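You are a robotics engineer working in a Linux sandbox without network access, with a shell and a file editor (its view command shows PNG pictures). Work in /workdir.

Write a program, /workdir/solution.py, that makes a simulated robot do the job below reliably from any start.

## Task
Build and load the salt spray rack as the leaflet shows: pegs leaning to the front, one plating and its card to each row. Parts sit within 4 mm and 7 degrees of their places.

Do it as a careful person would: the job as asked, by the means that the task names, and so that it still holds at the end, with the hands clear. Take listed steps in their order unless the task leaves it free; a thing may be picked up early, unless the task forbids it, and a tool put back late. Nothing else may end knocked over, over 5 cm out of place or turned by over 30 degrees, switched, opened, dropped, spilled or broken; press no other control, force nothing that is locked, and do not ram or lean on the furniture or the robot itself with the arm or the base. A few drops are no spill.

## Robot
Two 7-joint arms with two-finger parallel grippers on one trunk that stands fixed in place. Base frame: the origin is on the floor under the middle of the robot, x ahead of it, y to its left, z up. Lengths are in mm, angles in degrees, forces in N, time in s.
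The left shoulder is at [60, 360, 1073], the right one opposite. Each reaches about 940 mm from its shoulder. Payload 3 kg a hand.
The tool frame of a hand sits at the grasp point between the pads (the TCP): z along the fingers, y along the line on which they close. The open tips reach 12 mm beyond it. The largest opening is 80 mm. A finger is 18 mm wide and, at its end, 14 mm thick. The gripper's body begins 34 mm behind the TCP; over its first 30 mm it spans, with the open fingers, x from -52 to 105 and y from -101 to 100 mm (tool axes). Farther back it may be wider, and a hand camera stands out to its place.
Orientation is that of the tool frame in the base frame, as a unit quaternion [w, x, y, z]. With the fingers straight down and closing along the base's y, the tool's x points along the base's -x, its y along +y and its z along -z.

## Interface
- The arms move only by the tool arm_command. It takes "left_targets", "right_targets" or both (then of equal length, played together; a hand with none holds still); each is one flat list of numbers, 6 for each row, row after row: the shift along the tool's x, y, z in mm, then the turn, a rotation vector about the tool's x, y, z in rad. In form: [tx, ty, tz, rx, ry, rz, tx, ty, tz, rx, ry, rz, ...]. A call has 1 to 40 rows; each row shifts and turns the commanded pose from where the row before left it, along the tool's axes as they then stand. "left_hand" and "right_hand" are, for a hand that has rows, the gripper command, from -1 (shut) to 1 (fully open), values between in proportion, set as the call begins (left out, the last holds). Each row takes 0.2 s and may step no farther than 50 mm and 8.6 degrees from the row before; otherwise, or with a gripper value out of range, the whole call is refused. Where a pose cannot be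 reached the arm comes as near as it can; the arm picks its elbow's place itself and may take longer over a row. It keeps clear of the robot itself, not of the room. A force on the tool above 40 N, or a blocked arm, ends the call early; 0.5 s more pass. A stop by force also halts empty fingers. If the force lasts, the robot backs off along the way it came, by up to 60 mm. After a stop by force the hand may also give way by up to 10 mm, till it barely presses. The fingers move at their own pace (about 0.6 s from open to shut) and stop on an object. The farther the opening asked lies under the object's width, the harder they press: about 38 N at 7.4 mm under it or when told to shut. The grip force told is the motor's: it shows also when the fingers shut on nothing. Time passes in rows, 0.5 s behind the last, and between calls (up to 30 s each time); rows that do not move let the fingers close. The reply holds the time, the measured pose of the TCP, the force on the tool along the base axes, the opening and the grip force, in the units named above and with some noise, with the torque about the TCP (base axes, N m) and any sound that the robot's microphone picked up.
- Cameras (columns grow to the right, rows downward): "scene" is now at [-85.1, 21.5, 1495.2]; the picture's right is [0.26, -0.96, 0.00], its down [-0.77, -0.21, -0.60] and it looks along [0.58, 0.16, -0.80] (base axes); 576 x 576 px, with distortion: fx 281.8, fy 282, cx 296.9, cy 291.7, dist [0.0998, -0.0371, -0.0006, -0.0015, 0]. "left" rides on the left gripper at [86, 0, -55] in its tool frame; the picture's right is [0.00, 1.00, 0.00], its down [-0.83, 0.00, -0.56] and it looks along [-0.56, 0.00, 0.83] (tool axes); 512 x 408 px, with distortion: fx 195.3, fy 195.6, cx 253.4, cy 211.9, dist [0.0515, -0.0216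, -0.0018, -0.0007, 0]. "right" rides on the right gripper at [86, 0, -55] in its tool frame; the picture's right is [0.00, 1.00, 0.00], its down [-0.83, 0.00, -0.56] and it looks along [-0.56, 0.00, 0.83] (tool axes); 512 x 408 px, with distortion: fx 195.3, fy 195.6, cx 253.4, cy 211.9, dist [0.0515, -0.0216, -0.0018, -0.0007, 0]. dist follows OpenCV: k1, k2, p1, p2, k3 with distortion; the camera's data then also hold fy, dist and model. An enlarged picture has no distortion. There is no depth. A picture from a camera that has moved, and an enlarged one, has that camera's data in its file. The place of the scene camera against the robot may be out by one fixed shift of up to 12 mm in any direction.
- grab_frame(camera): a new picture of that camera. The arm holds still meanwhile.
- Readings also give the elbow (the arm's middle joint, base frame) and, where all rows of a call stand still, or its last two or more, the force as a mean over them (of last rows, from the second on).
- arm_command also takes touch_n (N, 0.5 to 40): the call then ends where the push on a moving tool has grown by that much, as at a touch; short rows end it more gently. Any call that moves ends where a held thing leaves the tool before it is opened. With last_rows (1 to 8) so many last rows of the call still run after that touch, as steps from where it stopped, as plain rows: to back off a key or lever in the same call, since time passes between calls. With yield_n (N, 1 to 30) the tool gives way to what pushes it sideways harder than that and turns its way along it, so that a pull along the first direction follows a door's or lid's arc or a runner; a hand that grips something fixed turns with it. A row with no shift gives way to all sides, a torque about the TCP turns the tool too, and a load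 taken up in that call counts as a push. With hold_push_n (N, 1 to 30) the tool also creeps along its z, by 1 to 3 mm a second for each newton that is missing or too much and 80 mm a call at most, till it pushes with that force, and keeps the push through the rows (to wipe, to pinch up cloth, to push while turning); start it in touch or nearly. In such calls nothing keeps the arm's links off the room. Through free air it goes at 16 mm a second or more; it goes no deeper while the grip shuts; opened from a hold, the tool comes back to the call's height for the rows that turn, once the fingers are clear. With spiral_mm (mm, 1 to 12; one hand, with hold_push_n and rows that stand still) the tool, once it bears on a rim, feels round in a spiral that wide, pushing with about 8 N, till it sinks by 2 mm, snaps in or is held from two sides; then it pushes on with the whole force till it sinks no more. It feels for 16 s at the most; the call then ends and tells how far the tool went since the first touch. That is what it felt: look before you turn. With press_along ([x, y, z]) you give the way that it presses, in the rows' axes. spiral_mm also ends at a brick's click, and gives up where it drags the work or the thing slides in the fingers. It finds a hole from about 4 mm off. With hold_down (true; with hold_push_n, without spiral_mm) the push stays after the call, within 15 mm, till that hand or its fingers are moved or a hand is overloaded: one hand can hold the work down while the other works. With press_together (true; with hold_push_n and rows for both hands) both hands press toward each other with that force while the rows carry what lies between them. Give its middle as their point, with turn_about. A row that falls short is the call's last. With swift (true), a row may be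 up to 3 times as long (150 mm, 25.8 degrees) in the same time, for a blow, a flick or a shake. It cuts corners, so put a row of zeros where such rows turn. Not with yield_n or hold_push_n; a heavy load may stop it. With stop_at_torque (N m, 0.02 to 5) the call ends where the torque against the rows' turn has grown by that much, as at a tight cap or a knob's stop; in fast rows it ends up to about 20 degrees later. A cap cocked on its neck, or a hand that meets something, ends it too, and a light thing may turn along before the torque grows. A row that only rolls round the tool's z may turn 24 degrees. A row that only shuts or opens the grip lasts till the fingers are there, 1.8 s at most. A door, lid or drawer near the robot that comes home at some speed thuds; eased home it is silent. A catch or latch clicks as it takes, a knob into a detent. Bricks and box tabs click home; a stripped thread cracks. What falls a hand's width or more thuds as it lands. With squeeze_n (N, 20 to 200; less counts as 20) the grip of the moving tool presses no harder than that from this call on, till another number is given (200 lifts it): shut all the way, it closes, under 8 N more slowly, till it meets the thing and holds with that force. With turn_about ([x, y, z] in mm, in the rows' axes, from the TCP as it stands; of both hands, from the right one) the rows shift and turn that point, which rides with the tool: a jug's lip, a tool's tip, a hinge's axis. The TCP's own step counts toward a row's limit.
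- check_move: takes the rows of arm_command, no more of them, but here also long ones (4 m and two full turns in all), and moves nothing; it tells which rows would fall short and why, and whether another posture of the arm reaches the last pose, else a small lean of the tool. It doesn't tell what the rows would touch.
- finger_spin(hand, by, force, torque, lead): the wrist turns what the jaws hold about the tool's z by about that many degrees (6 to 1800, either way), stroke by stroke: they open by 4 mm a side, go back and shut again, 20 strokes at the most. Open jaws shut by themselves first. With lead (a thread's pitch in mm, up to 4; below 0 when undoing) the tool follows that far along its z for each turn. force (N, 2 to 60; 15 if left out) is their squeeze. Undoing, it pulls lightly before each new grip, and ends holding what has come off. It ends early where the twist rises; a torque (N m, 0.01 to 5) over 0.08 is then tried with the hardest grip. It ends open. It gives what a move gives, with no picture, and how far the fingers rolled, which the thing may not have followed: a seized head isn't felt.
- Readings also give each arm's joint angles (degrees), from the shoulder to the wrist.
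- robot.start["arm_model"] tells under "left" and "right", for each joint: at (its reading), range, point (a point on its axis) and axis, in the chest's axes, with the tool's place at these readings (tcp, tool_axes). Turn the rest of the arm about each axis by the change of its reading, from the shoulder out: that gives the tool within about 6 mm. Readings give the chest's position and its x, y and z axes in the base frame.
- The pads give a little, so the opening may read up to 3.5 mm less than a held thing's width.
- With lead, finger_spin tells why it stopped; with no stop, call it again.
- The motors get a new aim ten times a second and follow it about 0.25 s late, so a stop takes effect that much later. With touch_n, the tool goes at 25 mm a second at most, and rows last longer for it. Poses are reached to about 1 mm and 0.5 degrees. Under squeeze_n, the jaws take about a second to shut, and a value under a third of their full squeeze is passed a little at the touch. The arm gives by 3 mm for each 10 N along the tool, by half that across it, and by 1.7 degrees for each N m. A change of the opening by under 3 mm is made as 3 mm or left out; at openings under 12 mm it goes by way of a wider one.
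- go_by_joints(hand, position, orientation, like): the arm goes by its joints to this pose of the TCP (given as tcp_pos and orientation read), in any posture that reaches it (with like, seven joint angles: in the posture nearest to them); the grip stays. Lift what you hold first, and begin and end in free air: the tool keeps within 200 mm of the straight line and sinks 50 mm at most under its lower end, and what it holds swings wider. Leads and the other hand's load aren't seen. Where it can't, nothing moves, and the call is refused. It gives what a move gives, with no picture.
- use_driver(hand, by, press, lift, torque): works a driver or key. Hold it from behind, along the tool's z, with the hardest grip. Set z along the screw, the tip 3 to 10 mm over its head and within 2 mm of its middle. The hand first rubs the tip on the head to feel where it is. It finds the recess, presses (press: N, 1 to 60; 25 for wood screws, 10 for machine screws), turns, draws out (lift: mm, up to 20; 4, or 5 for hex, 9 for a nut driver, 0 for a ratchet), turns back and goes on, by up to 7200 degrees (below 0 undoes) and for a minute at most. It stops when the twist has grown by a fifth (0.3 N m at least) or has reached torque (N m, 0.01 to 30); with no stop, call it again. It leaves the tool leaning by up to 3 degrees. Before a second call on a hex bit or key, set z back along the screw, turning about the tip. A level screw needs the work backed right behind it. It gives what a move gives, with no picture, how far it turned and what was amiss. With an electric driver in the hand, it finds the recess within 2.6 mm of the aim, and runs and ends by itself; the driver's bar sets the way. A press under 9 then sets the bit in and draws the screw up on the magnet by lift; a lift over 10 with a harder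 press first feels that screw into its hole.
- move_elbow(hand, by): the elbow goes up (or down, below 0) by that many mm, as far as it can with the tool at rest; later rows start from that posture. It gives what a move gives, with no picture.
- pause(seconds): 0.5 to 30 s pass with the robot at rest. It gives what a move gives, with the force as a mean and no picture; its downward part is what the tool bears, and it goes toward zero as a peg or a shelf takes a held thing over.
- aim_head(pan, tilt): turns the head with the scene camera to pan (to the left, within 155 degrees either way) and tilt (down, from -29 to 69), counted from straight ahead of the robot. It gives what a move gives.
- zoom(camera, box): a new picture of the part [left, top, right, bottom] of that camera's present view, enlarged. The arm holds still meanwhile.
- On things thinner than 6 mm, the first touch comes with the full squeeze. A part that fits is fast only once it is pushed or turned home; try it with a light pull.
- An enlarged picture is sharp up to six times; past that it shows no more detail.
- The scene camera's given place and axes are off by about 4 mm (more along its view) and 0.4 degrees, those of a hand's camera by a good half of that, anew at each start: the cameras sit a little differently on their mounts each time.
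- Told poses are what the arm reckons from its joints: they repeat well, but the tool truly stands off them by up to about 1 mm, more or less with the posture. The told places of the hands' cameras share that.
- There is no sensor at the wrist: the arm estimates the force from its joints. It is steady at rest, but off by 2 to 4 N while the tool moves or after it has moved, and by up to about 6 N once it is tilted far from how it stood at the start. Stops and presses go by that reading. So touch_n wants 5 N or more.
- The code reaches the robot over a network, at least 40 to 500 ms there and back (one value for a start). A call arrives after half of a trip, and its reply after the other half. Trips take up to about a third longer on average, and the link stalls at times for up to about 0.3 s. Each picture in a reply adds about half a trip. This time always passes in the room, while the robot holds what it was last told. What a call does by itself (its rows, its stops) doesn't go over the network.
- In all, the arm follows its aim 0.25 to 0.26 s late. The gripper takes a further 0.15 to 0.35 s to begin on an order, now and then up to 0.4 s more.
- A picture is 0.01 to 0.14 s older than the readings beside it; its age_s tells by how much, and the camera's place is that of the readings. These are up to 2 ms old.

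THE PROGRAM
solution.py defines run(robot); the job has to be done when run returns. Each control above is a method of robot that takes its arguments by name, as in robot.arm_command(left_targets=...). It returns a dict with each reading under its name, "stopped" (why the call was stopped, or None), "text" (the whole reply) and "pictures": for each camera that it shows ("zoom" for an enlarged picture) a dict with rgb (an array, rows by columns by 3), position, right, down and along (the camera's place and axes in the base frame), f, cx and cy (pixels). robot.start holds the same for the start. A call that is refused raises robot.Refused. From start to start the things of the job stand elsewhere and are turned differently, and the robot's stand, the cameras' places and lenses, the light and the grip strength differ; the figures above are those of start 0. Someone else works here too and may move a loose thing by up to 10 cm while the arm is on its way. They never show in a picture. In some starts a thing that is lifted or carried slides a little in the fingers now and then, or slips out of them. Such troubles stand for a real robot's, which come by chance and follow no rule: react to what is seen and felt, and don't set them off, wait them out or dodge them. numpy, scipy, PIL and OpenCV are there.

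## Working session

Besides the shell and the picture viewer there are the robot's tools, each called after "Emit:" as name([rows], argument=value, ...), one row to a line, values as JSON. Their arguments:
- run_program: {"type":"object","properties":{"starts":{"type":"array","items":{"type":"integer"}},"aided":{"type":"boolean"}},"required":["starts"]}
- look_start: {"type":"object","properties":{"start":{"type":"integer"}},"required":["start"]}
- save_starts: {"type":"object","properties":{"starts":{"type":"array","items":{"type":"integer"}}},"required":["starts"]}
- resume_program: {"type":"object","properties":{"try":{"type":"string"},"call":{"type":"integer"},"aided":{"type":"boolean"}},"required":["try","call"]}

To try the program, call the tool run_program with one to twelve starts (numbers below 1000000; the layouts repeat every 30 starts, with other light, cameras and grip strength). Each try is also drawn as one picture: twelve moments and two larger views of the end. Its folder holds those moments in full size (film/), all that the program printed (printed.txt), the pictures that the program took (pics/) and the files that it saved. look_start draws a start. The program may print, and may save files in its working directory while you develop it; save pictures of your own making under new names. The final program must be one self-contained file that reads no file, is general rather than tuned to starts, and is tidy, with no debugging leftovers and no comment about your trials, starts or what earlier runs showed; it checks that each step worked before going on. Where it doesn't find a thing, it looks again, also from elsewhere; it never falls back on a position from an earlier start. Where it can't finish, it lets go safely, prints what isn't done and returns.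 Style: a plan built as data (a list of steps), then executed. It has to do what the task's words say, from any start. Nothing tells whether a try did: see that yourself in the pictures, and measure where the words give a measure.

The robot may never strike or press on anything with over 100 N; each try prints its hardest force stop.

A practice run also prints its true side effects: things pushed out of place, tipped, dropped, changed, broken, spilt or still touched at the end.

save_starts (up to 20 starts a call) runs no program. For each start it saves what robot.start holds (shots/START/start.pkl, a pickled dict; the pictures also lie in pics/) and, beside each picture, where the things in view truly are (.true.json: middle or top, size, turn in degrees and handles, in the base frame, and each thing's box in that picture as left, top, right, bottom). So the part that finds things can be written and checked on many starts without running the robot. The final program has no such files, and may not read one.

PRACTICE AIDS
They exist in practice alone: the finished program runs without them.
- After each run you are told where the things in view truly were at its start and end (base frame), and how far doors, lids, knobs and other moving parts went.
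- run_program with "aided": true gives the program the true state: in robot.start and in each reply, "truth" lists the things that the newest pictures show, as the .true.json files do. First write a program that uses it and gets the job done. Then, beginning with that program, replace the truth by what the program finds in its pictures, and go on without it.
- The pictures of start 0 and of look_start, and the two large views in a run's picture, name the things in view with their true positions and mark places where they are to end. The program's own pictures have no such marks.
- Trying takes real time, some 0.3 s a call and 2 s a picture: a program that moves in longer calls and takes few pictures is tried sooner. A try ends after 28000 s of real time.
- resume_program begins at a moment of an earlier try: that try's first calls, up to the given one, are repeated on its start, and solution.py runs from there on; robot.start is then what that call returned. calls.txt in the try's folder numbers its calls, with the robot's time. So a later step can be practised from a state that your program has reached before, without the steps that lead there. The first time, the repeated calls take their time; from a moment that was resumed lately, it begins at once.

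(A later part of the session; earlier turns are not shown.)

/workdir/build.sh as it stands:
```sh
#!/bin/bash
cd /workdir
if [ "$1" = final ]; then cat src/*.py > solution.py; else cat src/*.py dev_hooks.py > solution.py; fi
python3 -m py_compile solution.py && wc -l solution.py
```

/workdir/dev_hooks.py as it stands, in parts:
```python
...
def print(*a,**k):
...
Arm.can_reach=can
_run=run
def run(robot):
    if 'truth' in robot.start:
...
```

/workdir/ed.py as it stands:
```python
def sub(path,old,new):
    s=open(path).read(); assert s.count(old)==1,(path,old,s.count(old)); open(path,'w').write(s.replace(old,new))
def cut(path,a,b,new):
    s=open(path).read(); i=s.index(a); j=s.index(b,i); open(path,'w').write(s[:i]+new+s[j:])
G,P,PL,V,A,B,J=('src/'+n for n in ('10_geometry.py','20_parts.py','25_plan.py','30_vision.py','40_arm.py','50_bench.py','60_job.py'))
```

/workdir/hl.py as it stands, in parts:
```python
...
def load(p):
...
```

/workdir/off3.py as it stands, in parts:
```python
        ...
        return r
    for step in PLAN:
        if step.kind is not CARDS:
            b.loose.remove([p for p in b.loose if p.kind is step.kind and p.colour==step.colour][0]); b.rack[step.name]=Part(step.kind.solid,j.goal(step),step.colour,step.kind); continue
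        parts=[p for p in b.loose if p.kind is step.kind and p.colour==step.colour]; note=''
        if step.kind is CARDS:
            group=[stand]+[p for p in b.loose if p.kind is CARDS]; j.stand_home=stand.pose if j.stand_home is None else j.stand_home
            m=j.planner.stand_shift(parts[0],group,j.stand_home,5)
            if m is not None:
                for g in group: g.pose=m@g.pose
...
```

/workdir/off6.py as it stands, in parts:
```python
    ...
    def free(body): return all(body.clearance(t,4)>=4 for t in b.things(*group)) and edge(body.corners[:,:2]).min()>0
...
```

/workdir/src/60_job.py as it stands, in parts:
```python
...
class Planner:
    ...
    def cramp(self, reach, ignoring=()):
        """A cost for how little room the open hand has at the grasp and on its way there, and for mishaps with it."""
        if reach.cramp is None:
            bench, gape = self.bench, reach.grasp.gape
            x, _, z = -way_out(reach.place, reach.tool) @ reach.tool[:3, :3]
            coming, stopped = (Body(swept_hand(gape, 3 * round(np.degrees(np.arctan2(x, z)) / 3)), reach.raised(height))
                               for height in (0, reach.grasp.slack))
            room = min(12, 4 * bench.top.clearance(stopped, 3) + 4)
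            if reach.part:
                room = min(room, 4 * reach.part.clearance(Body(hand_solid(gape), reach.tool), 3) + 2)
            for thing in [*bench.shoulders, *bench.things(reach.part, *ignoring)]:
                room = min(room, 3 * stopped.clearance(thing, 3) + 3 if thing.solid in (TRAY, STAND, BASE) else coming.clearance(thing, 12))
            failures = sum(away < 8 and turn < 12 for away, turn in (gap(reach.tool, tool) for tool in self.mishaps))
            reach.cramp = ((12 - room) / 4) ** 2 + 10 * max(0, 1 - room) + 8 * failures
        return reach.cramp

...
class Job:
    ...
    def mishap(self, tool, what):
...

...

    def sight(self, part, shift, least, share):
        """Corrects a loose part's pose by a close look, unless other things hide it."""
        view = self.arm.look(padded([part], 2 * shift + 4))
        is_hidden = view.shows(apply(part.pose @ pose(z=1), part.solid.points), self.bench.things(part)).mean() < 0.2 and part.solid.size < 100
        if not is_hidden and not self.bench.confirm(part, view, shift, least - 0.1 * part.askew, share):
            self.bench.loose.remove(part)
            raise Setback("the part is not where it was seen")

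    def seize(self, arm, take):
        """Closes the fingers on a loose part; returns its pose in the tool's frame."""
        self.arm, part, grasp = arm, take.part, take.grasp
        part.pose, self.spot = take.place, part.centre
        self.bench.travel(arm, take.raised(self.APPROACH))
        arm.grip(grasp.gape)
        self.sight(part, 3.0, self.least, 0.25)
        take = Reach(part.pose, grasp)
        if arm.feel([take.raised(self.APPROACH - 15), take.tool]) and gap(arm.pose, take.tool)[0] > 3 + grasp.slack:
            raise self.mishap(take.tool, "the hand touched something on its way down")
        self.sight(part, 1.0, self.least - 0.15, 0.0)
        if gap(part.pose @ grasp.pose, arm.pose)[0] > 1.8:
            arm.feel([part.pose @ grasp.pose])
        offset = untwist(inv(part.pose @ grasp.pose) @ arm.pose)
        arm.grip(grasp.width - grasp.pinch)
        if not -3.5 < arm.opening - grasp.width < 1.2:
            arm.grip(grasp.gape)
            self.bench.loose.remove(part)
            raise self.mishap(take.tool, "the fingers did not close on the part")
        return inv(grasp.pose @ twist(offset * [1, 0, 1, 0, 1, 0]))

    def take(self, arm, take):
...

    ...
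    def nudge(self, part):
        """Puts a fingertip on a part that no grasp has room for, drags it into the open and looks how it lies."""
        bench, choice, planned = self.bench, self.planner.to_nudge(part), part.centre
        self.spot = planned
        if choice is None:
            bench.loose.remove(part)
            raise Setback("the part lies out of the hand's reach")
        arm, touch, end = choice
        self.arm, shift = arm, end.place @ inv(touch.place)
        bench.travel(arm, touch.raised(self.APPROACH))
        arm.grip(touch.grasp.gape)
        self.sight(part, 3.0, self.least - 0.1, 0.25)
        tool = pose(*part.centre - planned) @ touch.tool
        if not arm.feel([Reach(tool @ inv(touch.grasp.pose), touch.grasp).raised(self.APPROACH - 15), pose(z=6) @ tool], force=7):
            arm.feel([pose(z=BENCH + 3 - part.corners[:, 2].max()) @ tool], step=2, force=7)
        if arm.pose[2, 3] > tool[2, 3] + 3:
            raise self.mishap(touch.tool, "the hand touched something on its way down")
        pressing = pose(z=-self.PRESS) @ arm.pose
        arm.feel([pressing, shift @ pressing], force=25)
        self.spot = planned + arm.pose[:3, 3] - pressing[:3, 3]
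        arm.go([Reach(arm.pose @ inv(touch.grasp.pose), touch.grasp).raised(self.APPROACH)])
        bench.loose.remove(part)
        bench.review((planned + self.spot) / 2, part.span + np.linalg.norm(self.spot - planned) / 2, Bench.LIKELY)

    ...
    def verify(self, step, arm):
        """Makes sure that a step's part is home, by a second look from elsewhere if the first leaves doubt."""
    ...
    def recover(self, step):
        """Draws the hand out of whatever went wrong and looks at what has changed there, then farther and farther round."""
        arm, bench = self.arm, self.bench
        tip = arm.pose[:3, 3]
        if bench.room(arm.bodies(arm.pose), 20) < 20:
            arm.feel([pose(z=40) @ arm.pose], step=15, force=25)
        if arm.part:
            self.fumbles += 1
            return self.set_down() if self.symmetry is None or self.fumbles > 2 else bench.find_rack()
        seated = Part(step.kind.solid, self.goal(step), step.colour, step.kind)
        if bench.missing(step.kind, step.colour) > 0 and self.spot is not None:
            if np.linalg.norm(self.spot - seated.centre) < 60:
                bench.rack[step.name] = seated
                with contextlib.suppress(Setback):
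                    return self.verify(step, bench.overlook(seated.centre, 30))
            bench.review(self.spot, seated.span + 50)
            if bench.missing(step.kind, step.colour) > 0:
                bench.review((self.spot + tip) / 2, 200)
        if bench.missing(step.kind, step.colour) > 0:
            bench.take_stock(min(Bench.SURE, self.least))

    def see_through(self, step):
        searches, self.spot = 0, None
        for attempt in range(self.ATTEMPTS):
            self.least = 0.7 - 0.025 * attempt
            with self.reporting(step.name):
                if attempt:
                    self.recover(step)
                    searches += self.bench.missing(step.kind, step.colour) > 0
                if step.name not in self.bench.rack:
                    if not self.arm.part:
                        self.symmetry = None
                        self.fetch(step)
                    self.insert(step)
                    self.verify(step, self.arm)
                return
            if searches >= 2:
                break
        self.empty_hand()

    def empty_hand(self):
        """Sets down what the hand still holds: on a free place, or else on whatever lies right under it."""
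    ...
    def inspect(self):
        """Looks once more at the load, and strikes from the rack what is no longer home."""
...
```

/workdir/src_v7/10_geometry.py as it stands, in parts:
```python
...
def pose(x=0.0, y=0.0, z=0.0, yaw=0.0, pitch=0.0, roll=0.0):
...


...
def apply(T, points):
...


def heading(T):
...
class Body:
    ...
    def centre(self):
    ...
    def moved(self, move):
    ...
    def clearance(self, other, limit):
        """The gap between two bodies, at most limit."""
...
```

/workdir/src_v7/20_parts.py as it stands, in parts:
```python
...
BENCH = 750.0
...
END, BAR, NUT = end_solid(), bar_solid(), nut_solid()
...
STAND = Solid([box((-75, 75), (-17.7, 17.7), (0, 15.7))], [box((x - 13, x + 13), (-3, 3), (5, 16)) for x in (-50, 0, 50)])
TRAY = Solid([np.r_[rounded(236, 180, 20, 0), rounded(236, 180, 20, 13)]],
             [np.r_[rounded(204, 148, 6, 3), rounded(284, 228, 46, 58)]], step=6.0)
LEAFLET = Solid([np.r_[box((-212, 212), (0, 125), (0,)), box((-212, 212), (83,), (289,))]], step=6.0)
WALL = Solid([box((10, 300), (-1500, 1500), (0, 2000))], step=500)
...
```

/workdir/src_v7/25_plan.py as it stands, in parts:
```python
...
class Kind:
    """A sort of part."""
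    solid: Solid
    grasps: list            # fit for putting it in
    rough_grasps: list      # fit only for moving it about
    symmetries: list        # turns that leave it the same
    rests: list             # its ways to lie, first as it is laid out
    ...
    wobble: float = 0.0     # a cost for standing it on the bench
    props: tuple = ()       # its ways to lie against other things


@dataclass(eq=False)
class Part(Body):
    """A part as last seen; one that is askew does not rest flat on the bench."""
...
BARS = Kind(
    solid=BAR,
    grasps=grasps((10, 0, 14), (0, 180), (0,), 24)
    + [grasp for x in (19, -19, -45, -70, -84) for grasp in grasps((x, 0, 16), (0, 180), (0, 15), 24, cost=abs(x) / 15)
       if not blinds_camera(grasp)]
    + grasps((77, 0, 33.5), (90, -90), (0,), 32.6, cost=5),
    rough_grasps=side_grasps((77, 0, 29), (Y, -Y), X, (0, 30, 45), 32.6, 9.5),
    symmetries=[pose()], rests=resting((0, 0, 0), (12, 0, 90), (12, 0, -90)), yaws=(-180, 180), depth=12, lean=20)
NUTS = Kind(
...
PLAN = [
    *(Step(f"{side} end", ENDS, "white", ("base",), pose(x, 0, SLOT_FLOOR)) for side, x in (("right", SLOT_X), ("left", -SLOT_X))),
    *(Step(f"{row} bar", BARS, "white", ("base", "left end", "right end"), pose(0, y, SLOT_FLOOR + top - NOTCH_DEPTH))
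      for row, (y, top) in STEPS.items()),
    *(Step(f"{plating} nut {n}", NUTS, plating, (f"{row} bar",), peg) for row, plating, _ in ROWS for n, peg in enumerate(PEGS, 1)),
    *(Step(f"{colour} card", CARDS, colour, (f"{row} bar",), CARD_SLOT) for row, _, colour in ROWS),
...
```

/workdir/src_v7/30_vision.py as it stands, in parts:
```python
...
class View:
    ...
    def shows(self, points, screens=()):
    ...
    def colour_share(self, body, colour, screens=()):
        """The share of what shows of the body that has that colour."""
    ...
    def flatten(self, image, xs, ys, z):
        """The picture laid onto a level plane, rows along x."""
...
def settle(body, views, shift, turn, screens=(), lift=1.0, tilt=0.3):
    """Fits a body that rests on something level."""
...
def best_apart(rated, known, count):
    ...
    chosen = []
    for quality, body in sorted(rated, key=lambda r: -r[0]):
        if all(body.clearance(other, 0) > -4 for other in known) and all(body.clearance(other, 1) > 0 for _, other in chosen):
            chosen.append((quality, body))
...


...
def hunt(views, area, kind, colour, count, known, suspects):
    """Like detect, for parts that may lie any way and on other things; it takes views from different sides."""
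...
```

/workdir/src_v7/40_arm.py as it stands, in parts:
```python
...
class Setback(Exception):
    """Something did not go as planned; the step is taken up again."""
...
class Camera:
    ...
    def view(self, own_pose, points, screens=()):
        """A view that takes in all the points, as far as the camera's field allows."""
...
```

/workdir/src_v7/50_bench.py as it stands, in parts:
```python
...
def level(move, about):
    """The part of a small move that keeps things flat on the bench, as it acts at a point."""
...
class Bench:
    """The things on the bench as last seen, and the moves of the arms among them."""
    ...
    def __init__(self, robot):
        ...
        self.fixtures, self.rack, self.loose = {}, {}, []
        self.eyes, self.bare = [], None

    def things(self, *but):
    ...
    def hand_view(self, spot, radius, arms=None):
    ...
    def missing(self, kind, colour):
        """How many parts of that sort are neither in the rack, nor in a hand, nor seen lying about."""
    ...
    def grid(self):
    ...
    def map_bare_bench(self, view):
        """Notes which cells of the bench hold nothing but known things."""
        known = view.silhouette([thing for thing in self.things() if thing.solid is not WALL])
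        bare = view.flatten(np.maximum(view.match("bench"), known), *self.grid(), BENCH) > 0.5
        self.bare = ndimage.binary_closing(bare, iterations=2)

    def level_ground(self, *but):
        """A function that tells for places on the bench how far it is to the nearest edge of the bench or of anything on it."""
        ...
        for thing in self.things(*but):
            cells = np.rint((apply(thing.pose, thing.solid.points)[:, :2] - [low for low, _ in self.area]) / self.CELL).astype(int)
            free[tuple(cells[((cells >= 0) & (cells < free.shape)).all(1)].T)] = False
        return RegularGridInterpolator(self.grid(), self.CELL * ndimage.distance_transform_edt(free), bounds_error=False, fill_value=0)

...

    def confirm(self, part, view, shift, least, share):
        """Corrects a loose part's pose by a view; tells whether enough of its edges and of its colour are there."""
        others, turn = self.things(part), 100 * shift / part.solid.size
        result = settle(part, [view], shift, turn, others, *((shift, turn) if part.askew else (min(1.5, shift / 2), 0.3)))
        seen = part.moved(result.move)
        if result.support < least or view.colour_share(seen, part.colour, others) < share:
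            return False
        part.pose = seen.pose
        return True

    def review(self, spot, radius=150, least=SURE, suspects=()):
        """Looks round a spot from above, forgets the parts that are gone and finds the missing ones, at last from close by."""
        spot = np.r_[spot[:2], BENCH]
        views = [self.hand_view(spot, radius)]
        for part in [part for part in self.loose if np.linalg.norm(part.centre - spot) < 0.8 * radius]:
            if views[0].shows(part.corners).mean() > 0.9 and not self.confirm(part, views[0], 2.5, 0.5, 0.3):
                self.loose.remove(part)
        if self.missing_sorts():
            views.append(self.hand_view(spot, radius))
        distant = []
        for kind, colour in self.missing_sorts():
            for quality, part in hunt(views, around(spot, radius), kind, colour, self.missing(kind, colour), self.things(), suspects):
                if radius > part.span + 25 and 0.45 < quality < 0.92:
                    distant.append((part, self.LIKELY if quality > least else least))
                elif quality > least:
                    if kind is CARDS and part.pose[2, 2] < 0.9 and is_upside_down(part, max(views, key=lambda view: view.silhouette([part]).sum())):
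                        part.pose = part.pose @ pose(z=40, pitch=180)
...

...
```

View /workdir/m.png

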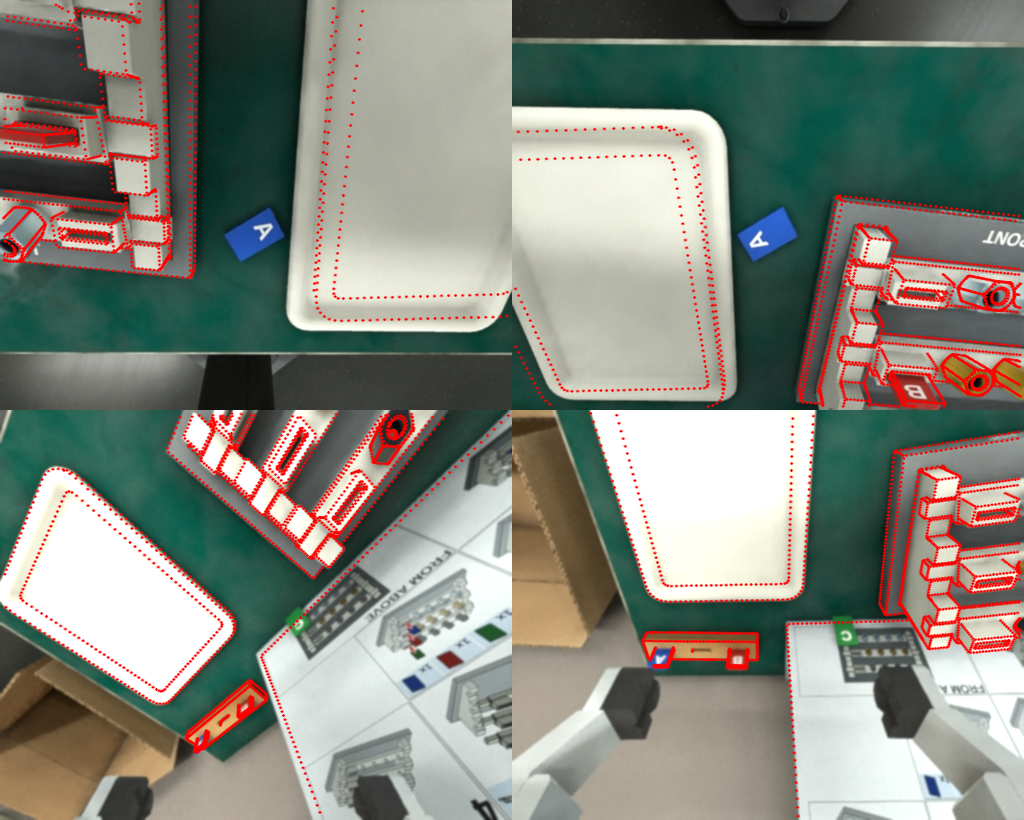

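```bash
cd /workdir && cat > t14.py <<'E'
import sys
exec(open('hl.py').read())
views,area,kind,colour,count,known,tr=load(sys.argv[1])
old=best_apart
def best_apart(rated,known,count):
    for q,b in sorted(rated,key=lambda r:-r[0])[:4]+rated[-2:]:
        print(round(q,2),b.centre.round(0),round(heading(b.pose)),b.askew,[(len(o.solid.points),round(float(b.clearance(o,0)),1)) for o in known if b.clearance(o,0)<0])
    return old(rated,known,count)
sus=[Part(BAR,pose(552,376.9,750,-8),'white',BARS)]
hunt(views,area,kind,colour,count,known,sus)
E
python3 t14.py runs/038_start58/h091.pkl; cat > t15.py <<'E'
import sys,time
exec(open('hl.py').read())
N={id(TRAY):'tray',id(STAND):'stand',id(LEAFLET):'leaf'}
for p in sys.argv[1:]:
    views,area,kind,colour,count,known,tr=load(p); out=[]
    for b in known:
        if id(b.solid) in N:
            others=[o for o in known if o is not b]
            for v in views:
                vis=v.shows(apply(b.pose,b.solid.points)).mean()
                if vis>0.15:
                    r=settle(b,[v],*( (3,0.6) if b.solid is LEAFLET else (8,600/b.solid.size)),others,0.3,0.05); m=b.moved(r.move)
                    out.append(f'{N[id(b.solid)]} {vis:.1f} s{r.support:.2f} {(m.centre-b.centre)[:2].round(0)} {heading(r.move):.1f}')
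    print(p[9:],' | '.join(out))
E
python3 t15.py runs/038_start20/h4[0-2]*.pkl runs/038_start57/h35*.pkl runs/038_start58/h09[0-3].pkl 2>&1 | cut -c1-260
```

```text
0.9 [552. 375. 768.] -8 False [(453, -5.3)]
0.86 [552. 375. 768.] -8 True [(453, -5.3)]
0.76 [550. 366. 768.] -8 True [(453, -18.0)]
0.71 [569. 373. 768.] -8 True [(453, -7.7)]
0.9 [552. 375. 768.] -8 False [(453, -5.3)]
0.86 [552. 375. 768.] -8 True [(453, -5.3)]
start20/h411.pkl stand 1.0 s0.69 [-0.  0.] 0.1 | stand 1.0 s0.92 [ 0. -1.] -0.1 | tray 0.5 s0.78 [-4.  5.] -0.1 | tray 0.5 s0.58 [3. 7.] 0.0
start20/h412.pkl leaf 0.5 s0.66 [3. 2.] -1.0 | leaf 0.4 s0.60 [-0.  3.] -1.0 | stand 1.0 s0.87 [-1. -2.] 0.0 | stand 1.0 s0.84 [-2.  2.] 0.0 | tray 0.6 s0.53 [2. 5.] 0.0 | tray 1.0 s0.79 [-1.  9.] 0.1
start20/h413.pkl tray 0.2 s0.73 [0. 5.] -0.1 | tray 0.2 s0.71 [1. 4.] -0.0
start20/h421.pkl tray 0.2 s0.55 [1. 6.] 0.1 | tray 0.2 s0.55 [1. 6.] 0.1
start20/h427.pkl tray 0.4 s0.58 [-12.  19.] -2.5 | tray 0.7 s0.60 [-12.  17.] -2.4
start20/h429.pkl tray 0.4 s0.65 [-10.  18.] -2.2 | tray 0.5 s0.55 [-10.  19.] -2.2
start57/h352.pkl leaf 0.2 s0.76 [-5.  8.] -0.7 | leaf 0.2 s0.85 [-3.  2.] -0.9 | stand 1.0 s0.81 [-1.  2.] 0.1 | stand 1.0 s0.89 [-1.  1.] 0.3 | tray 0.4 s0.51 [-1.  3.] -0.4 | tray 0.3 s0.59 [-1.  1.] -0.4
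start57/h355.pkl leaf 0.4 s0.98 [-4. -4.] -0.8 | leaf 0.4 s0.90 [-3.  0.] -0.3 | stand 1.0 s0.88 [-2.  0.] 0.3 | stand 1.0 s0.99 [-0.  0.] -0.1 | tray 1.0 s0.61 [-1.  2.] -0.4 | tray 0.7 s0.63 [0. 1.] -0.3
start58/h090.pkl leaf 0.7 s0.65 [-7. -3.] 0.1 | leaf 0.5 s0.72 [-5. -1.] -0.2 | stand 0.8 s0.00 [0. 0.] 0.0 | stand 0.3 s0.00 [0. 0.] 0.0 | tray 0.5 s0.78 [ -4. -19.] 1.1
start58/h091.pkl leaf 0.4 s0.93 [-1. -3.] 0.0 | leaf 0.4 s0.72 [-3. -6.] 0.1 | tray 0.2 s0.00 [0. 0.] 0.0
start58/h093.pkl leaf 0.7 s0.73 [-5. -5.] -0.0 | leaf 0.5 s0.75 [-4. -4.] -0.1 | stand 0.8 s0.00 [0. 0.] 0.0 | stand 0.3 s0.00 [0. 0.] 0.0 | tray 0.5 s0.91 [ -1. -17.] 0.9
```

```bash
cd /workdir && python3 - <<'E'
exec(open('ed.py').read())
sub(V,"if all(body.clearance(other, 0) > -4 for other in known) and all(body.clearance(other, 1) > 0 for _, other in chosen):",
      "overlap = max(4, body.solid.size / 20)\n        if all(body.clearance(other, 0) > -overlap for other in known) and all(body.clearance(other, 1) > 0 for _, other in chosen):")
sub(PL,"    props: tuple = ()       # its ways to lie against other things\n","    props: tuple = ()       # its ways to lie against other things\n    aliases: tuple = ()     # shifts after which many of its edges still fit a picture\n")
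sub(PL,"yaws=(-180, 180), depth=12, lean=20)","yaws=(-180, 180), depth=12, lean=20,\n    aliases=(pose(24), pose(-24), pose(38), pose(-38)))")
cut(B,"    def confirm(","    def review(",'''    def confirm(self, part, view, shift, least, share):
        """Corrects a loose part's pose by a view; tells whether enough of its edges and of its colour are there."""
        others, turn, fits = self.things(part), 100 * shift / part.solid.size, []
        for alias in (pose(), *part.kind.aliases):
            guess = Body(part.solid, part.pose @ alias, part.colour)
            result = settle(guess, [view], shift, turn, others, *((shift, turn) if part.askew else (min(1.5, shift / 2), 0.3)))
            fits.append((result.support - 0.08 * bool(fits), guess.moved(result.move)))
            if result.support > 0.8:
                break
        support, seen = max(fits, key=lambda f: f[0])
        if support < least or view.colour_share(seen, part.colour, others) < share:
            return False
        part.pose = seen.pose
        return True

    def refit_fixtures(self, views, spot, radius):
        """The tray, the stand and the leaflet stand loose: corrects the poses of those that are near a spot."""
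        for fixture in self.fixtures.values():
            outline = apply(fixture.pose, fixture.solid.points)
            if fixture.solid is not WALL and np.linalg.norm(outline - spot, axis=1).min() < radius:
                shift = 3 if fixture.solid is LEAFLET else 8
                result = settle(fixture, views, shift, 75 * shift / fixture.solid.size, self.things(fixture), 0.3, 0.05)
                if result.support > self.LIKELY:
                    fixture.pose = level(result.move, fixture.centre) @ fixture.pose

''')
sub(B,'''            views.append(self.hand_view(spot, radius))
        distant = []''','''            views.append(self.hand_view(spot, radius))
        self.refit_fixtures(views, spot, radius)
        distant = []''')
sub(B,'''    def level_ground(self''','''    def cells(self, points):
        """The indices of the bench's cells that lie under the points."""
        cells = np.rint((points[:, :2] - [low for low, _ in self.area]) / self.CELL).astype(int)
        return tuple(cells[((cells >= 0) & (cells < self.bare.shape)).all(1)].T)

    def dips_into_clutter(self, hand):
        """Whether the hand, apart from its fingers, comes low over something that is not a known thing."""
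        points = apply(hand.pose, hand.solid.points[hand.solid.points[:, 2] < -33])
        return self.clutter[self.cells(points[points[:, 2] < BENCH + 40])].any()

    def level_ground(self''')
sub(B,'''            cells = np.rint((apply(thing.pose, thing.solid.points)[:, :2] - [low for low, _ in self.area]) / self.CELL).astype(int)
            free[tuple(cells[((cells >= 0) & (cells < free.shape)).all(1)].T)] = False
''','''            free[self.cells(apply(thing.pose, thing.solid.points))] = False
''')
sub(B,'''        self.bare = ndimage.binary_closing(bare, iterations=2)
''','''        self.bare = ndimage.binary_closing(bare, iterations=2)
        self.clutter = ndimage.binary_dilation(ndimage.binary_erosion(~self.bare, iterations=4), iterations=6)
''')
sub(B,"self.eyes, self.bare = [], None","self.eyes, self.bare, self.clutter = [], None, None")
sub(B,'"""Notes which cells of the bench hold nothing but known things."""','"""Notes which cells of the bench hold nothing but known things, and which lie at sizeable unknown ones."""')
sub(J,"10 * max(0, 1 - room) + 8 * failures","10 * max(0, 1 - room) + 8 * failures + 15 * bench.dips_into_clutter(stopped)")
sub(J,'''            self.bench.loose.remove(part)
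            raise Setback("the part is not where it was seen")''','''            self.bench.loose.remove(part)
            raise self.mishap(tool, "the part does not show where it was seen")''')
sub(J,"def sight(self, part, shift, least, share):","def sight(self, part, tool, shift, least, share):")
sub(J,'''"""Corrects a loose part's pose by a close look, unless other things hide it."""''','''"""Corrects a loose part's pose by a close look on the way to a pose of the tool, unless other things hide it."""''')
sub(J,"self.sight(part, 3.0, self.least, 0.25)","self.sight(part, take.tool, 3.0, self.least, 0.25)")
sub(J,"self.sight(part, 1.0, self.least - 0.15, 0.0)","self.sight(part, take.tool, 1.0, self.least - 0.15, 0.0)")
sub(J,"self.sight(part, 3.0, self.least - 0.1, 0.25)","self.sight(part, touch.tool, 3.0, self.least - 0.1, 0.25)")
sub(J,'''        if bench.missing(step.kind, step.colour) > 0 and self.spot is not None:
            if np.linalg.norm(self.spot - seated.centre) < 60:''','''        if self.spot is not None:
            if bench.missing(step.kind, step.colour) > 0 and np.linalg.norm(self.spot - seated.centre) < 60:''')
sub(J,'''    def see_through(self, step):
        searches''','''    def see_through(self, step):
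        """Does a step, over again after each setback; tells whether its part is home."""
        searches''')
sub(J,'''                    self.verify(step, self.arm)
                return
            if searches >= 2:
                break
        self.empty_hand()
''','''                    self.verify(step, self.arm)
                return True
            if searches >= 2:
                break
        self.empty_hand()
        return False
''')
sub(J,'''            for step in PLAN:
                if step.name not in rack and all(name in rack for name in step.guides) and not self.arm.part:
                    self.see_through(step)
            self.inspect()
            if all(step.name in rack for step in PLAN):
                break
        self.empty_hand()
''','''            for step in PLAN if "base" in rack and not self.arm.part else ():
                if step.name not in rack and not self.see_through(step):
                    break
            self.inspect()
            if all(step.name in rack for step in PLAN):
                break
''')
E
./build.sh; cat off3.py | head -40; cat off_base.py | head -60
```

```text
1952 solution.py
# offline planner check on modelled layouts
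import sys,time,pickle
__name__='x'
exec(open('w6.py').read())
exec(''.join(open(f).read() for f in sorted(glob.glob('src/[456]*.py'))))
class Fake:
    Refused=KeyError
    def __init__(s,n): s.start=pickle.load(open(f'shots/{n}/start.pkl','rb'))
Arm.can_reach=lambda s,st:True
Bench.call_on=lambda s,a:None
for s in map(int,sys.argv[1:]):
    base,leaf,wall,red,blue,stand=world(s); j=Job(Fake(s)); b=j.bench
    b.fixtures=dict(leaflet=leaf,wall=wall,stand=stand); b.rack['base']=Body(BASE,base); b.area=W[s]['area']; b.bare=np.ones([len(a) for a in b.grid()],bool); b.bare[[0,-1]]=False; b.bare[:,[0,-1]]=False; b.bare[:,b.grid()[1]>base[1,3]+400]=False
    nuts=[T for n,T in W[s]['things'] if 'nut' in n]; gold=[T for n,T in W[s]['things'] if 'gold' in n]; sil=[T for n,T in W[s]['things'] if 'silver' in n]
    c=np.mean([T[:3,3] for T in nuts],0); yaw=heading(nuts[0])+90; T=pose(*c[:2],750,yaw)@pose(18.75,0); b.fixtures['tray']=Body(TRAY,T,'white')
    for n,P in W[s]['things']:
        if 'end' in n: b.loose.append(Part(END,P@pose(yaw=0),'white',ENDS))
        if 'bar' in n: b.loose.append(Part(BAR,P,'white',BARS))
        if 'nut' in n: b.loose.append(Part(NUT,P,n.split()[0],NUTS))
    for x,y in ((75,50),(75,-50),(-25,0),(-75,0)): b.loose.append(Part(NUT,T@pose(x,y,3,30),'black',NUTS))
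    for col,x in (('red',-50),('green',0),('blue',50)): b.loose.append(Part(CARD,stand.pose@pose(x,0,5),col,CARDS))
    out=[]; t0=time.time(); _c=cheapest; last=[0]
    def cheapest(o,e,c):
        r=_c(o,e,c)
        if c>1: last[0]=r[0][0]
        return r
    for step in PLAN:
        if step.kind is not CARDS:
            b.loose.remove([p for p in b.loose if p.kind is step.kind and p.colour==step.colour][0]); b.rack[step.name]=Part(step.kind.solid,j.goal(step),step.colour,step.kind); continue
        parts=[p for p in b.loose if p.kind is step.kind and p.colour==step.colour]; note=''
        if step.kind is CARDS:
            group=[stand]+[p for p in b.loose if p.kind is CARDS]; j.stand_home=stand.pose if j.stand_home is None else j.stand_home
            m=j.planner.stand_shift(parts[0],group,j.stand_home,5)
            if m is not None:
                for g in group: g.pose=m@g.pose
                note='S%.0f,%.0f,%.0f'%(*(stand.pose-j.stand_home)[:2,3],heading(stand.pose)-heading(j.stand_home))
        ch=j.planner.to_seat(parts,j.goal(step))
        if ch:
            a,tk,put=ch; b.loose.remove(tk.part); out.append(f'{a.side[0]}{last[0]:.0f}({tk.cramp:.0f},{put.cramp:.0f})'+('L' if tk.grasp.width>32 else '')+(f't{tilt(tk.tool):.0f}' if tilt(tk.tool)>20 else '')+note)
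        else: b.loose.remove(parts[0]); out.append(f'X{last[0]:.0f}'+note)
# offline check of recovery planning: off4.py kind starts...
import sys,time,pickle
__name__='x'
exec(open('w6.py').read())
exec(''.join(open(f).read() for f in sorted(glob.glob('src/[456]*.py'))))
class Fake:
    Refused=KeyError
    def __init__(s,n): s.start=pickle.load(open(f'shots/{n}/start.pkl','rb'))
Arm.can_reach=lambda s,st:True
Bench.call_on=lambda s,a:None
_c=cheapest; last=[0]
def cheapest(o,e,c,**k):
    r=_c(o,e,c,**k)
    if c==10 and r: last[0]=r[0][0]
    return r
def make(s):
    base,leaf,wall,red,blue,stand=world(s); j=Job(Fake(s)); b=j.bench
    b.fixtures=dict(leaflet=leaf,wall=wall,stand=stand); b.rack['base']=Body(BASE,base); b.area=W[s]['area']
    b.bare=np.ones([len(a) for a in b.grid()],bool); b.bare[[0,-1]]=False; b.bare[:,[0,-1]]=False; b.bare[:,b.grid()[1]>base[1,3]+430]=False
    nuts=[T for n,T in W[s]['things'] if 'nut' in n]
    c=np.mean([T[:3,3] for T in nuts],0); yaw=heading(nuts[0])+90; T=pose(*c[:2],750,yaw)@pose(18.75,0); b.fixtures['tray']=Body(TRAY,T,'white')
    for n,P in W[s]['things']:
        if 'end' in n: b.loose.append(Part(END,P,'white',ENDS))
        if 'bar' in n: b.loose.append(Part(BAR,P,'white',BARS))
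        if 'nut' in n: b.loose.append(Part(NUT,P,n.split()[0],NUTS))
    for x,y in ((75,50),(75,-50),(-25,0),(-75,0)): b.loose.append(Part(NUT,T@pose(x,y,3,30),'black',NUTS))
    for col,x in (('red',-50),('green',0),('blue',50)): b.loose.append(Part(CARD,stand.pose@pose(x,0,5),col,CARDS))
    return j,b
```

```bash
cd /workdir && sed -i 's/b.bare=np.ones(\[len(a) for a in b.grid()\],bool);/b.bare=np.ones([len(a) for a in b.grid()],bool); b.clutter=~b.bare;/' off3.py off_base.py && python3 - <<'E'
s=open('dev_hooks.py').read()
s=s.replace("_run=run\n","""_mb=Bench.map_bare_bench
def mb(self,view):
    _mb(self,view); im=np.ascontiguousarray(view.flatten(view.rgb,*self.grid(),BENCH)[...,::-1].astype(np.uint8)); im[self.clutter,2]=200; cv2.imwrite('clutter.png',im[::-1,::-1])
Bench.map_bare_bench=mb
_rf=Bench.refit_fixtures
def rf(self,*a):
    if _t.time()-_T0>2600: raise RuntimeError('dev time limit')
    _rf(self,*a)
Bench.refit_fixtures=rf
_run=run
""")
open('dev_hooks.py','w').write(s)
E
./build.sh; timeout 300 python3 off3.py 0 3 7 11 | cut -c1-150
```

```text
1961 solution.py
0 r13(1,5) l11(0,5) r12(0,5) 1s
3 r15(1,7) r14(0,7)S-30,-10,22 r13(0,5) 2s
7 l12(1,5) l10(0,5) l12(0,5) 0s
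11 r16(1,7) r12(0,5) r17(0,6)t30 1s
```

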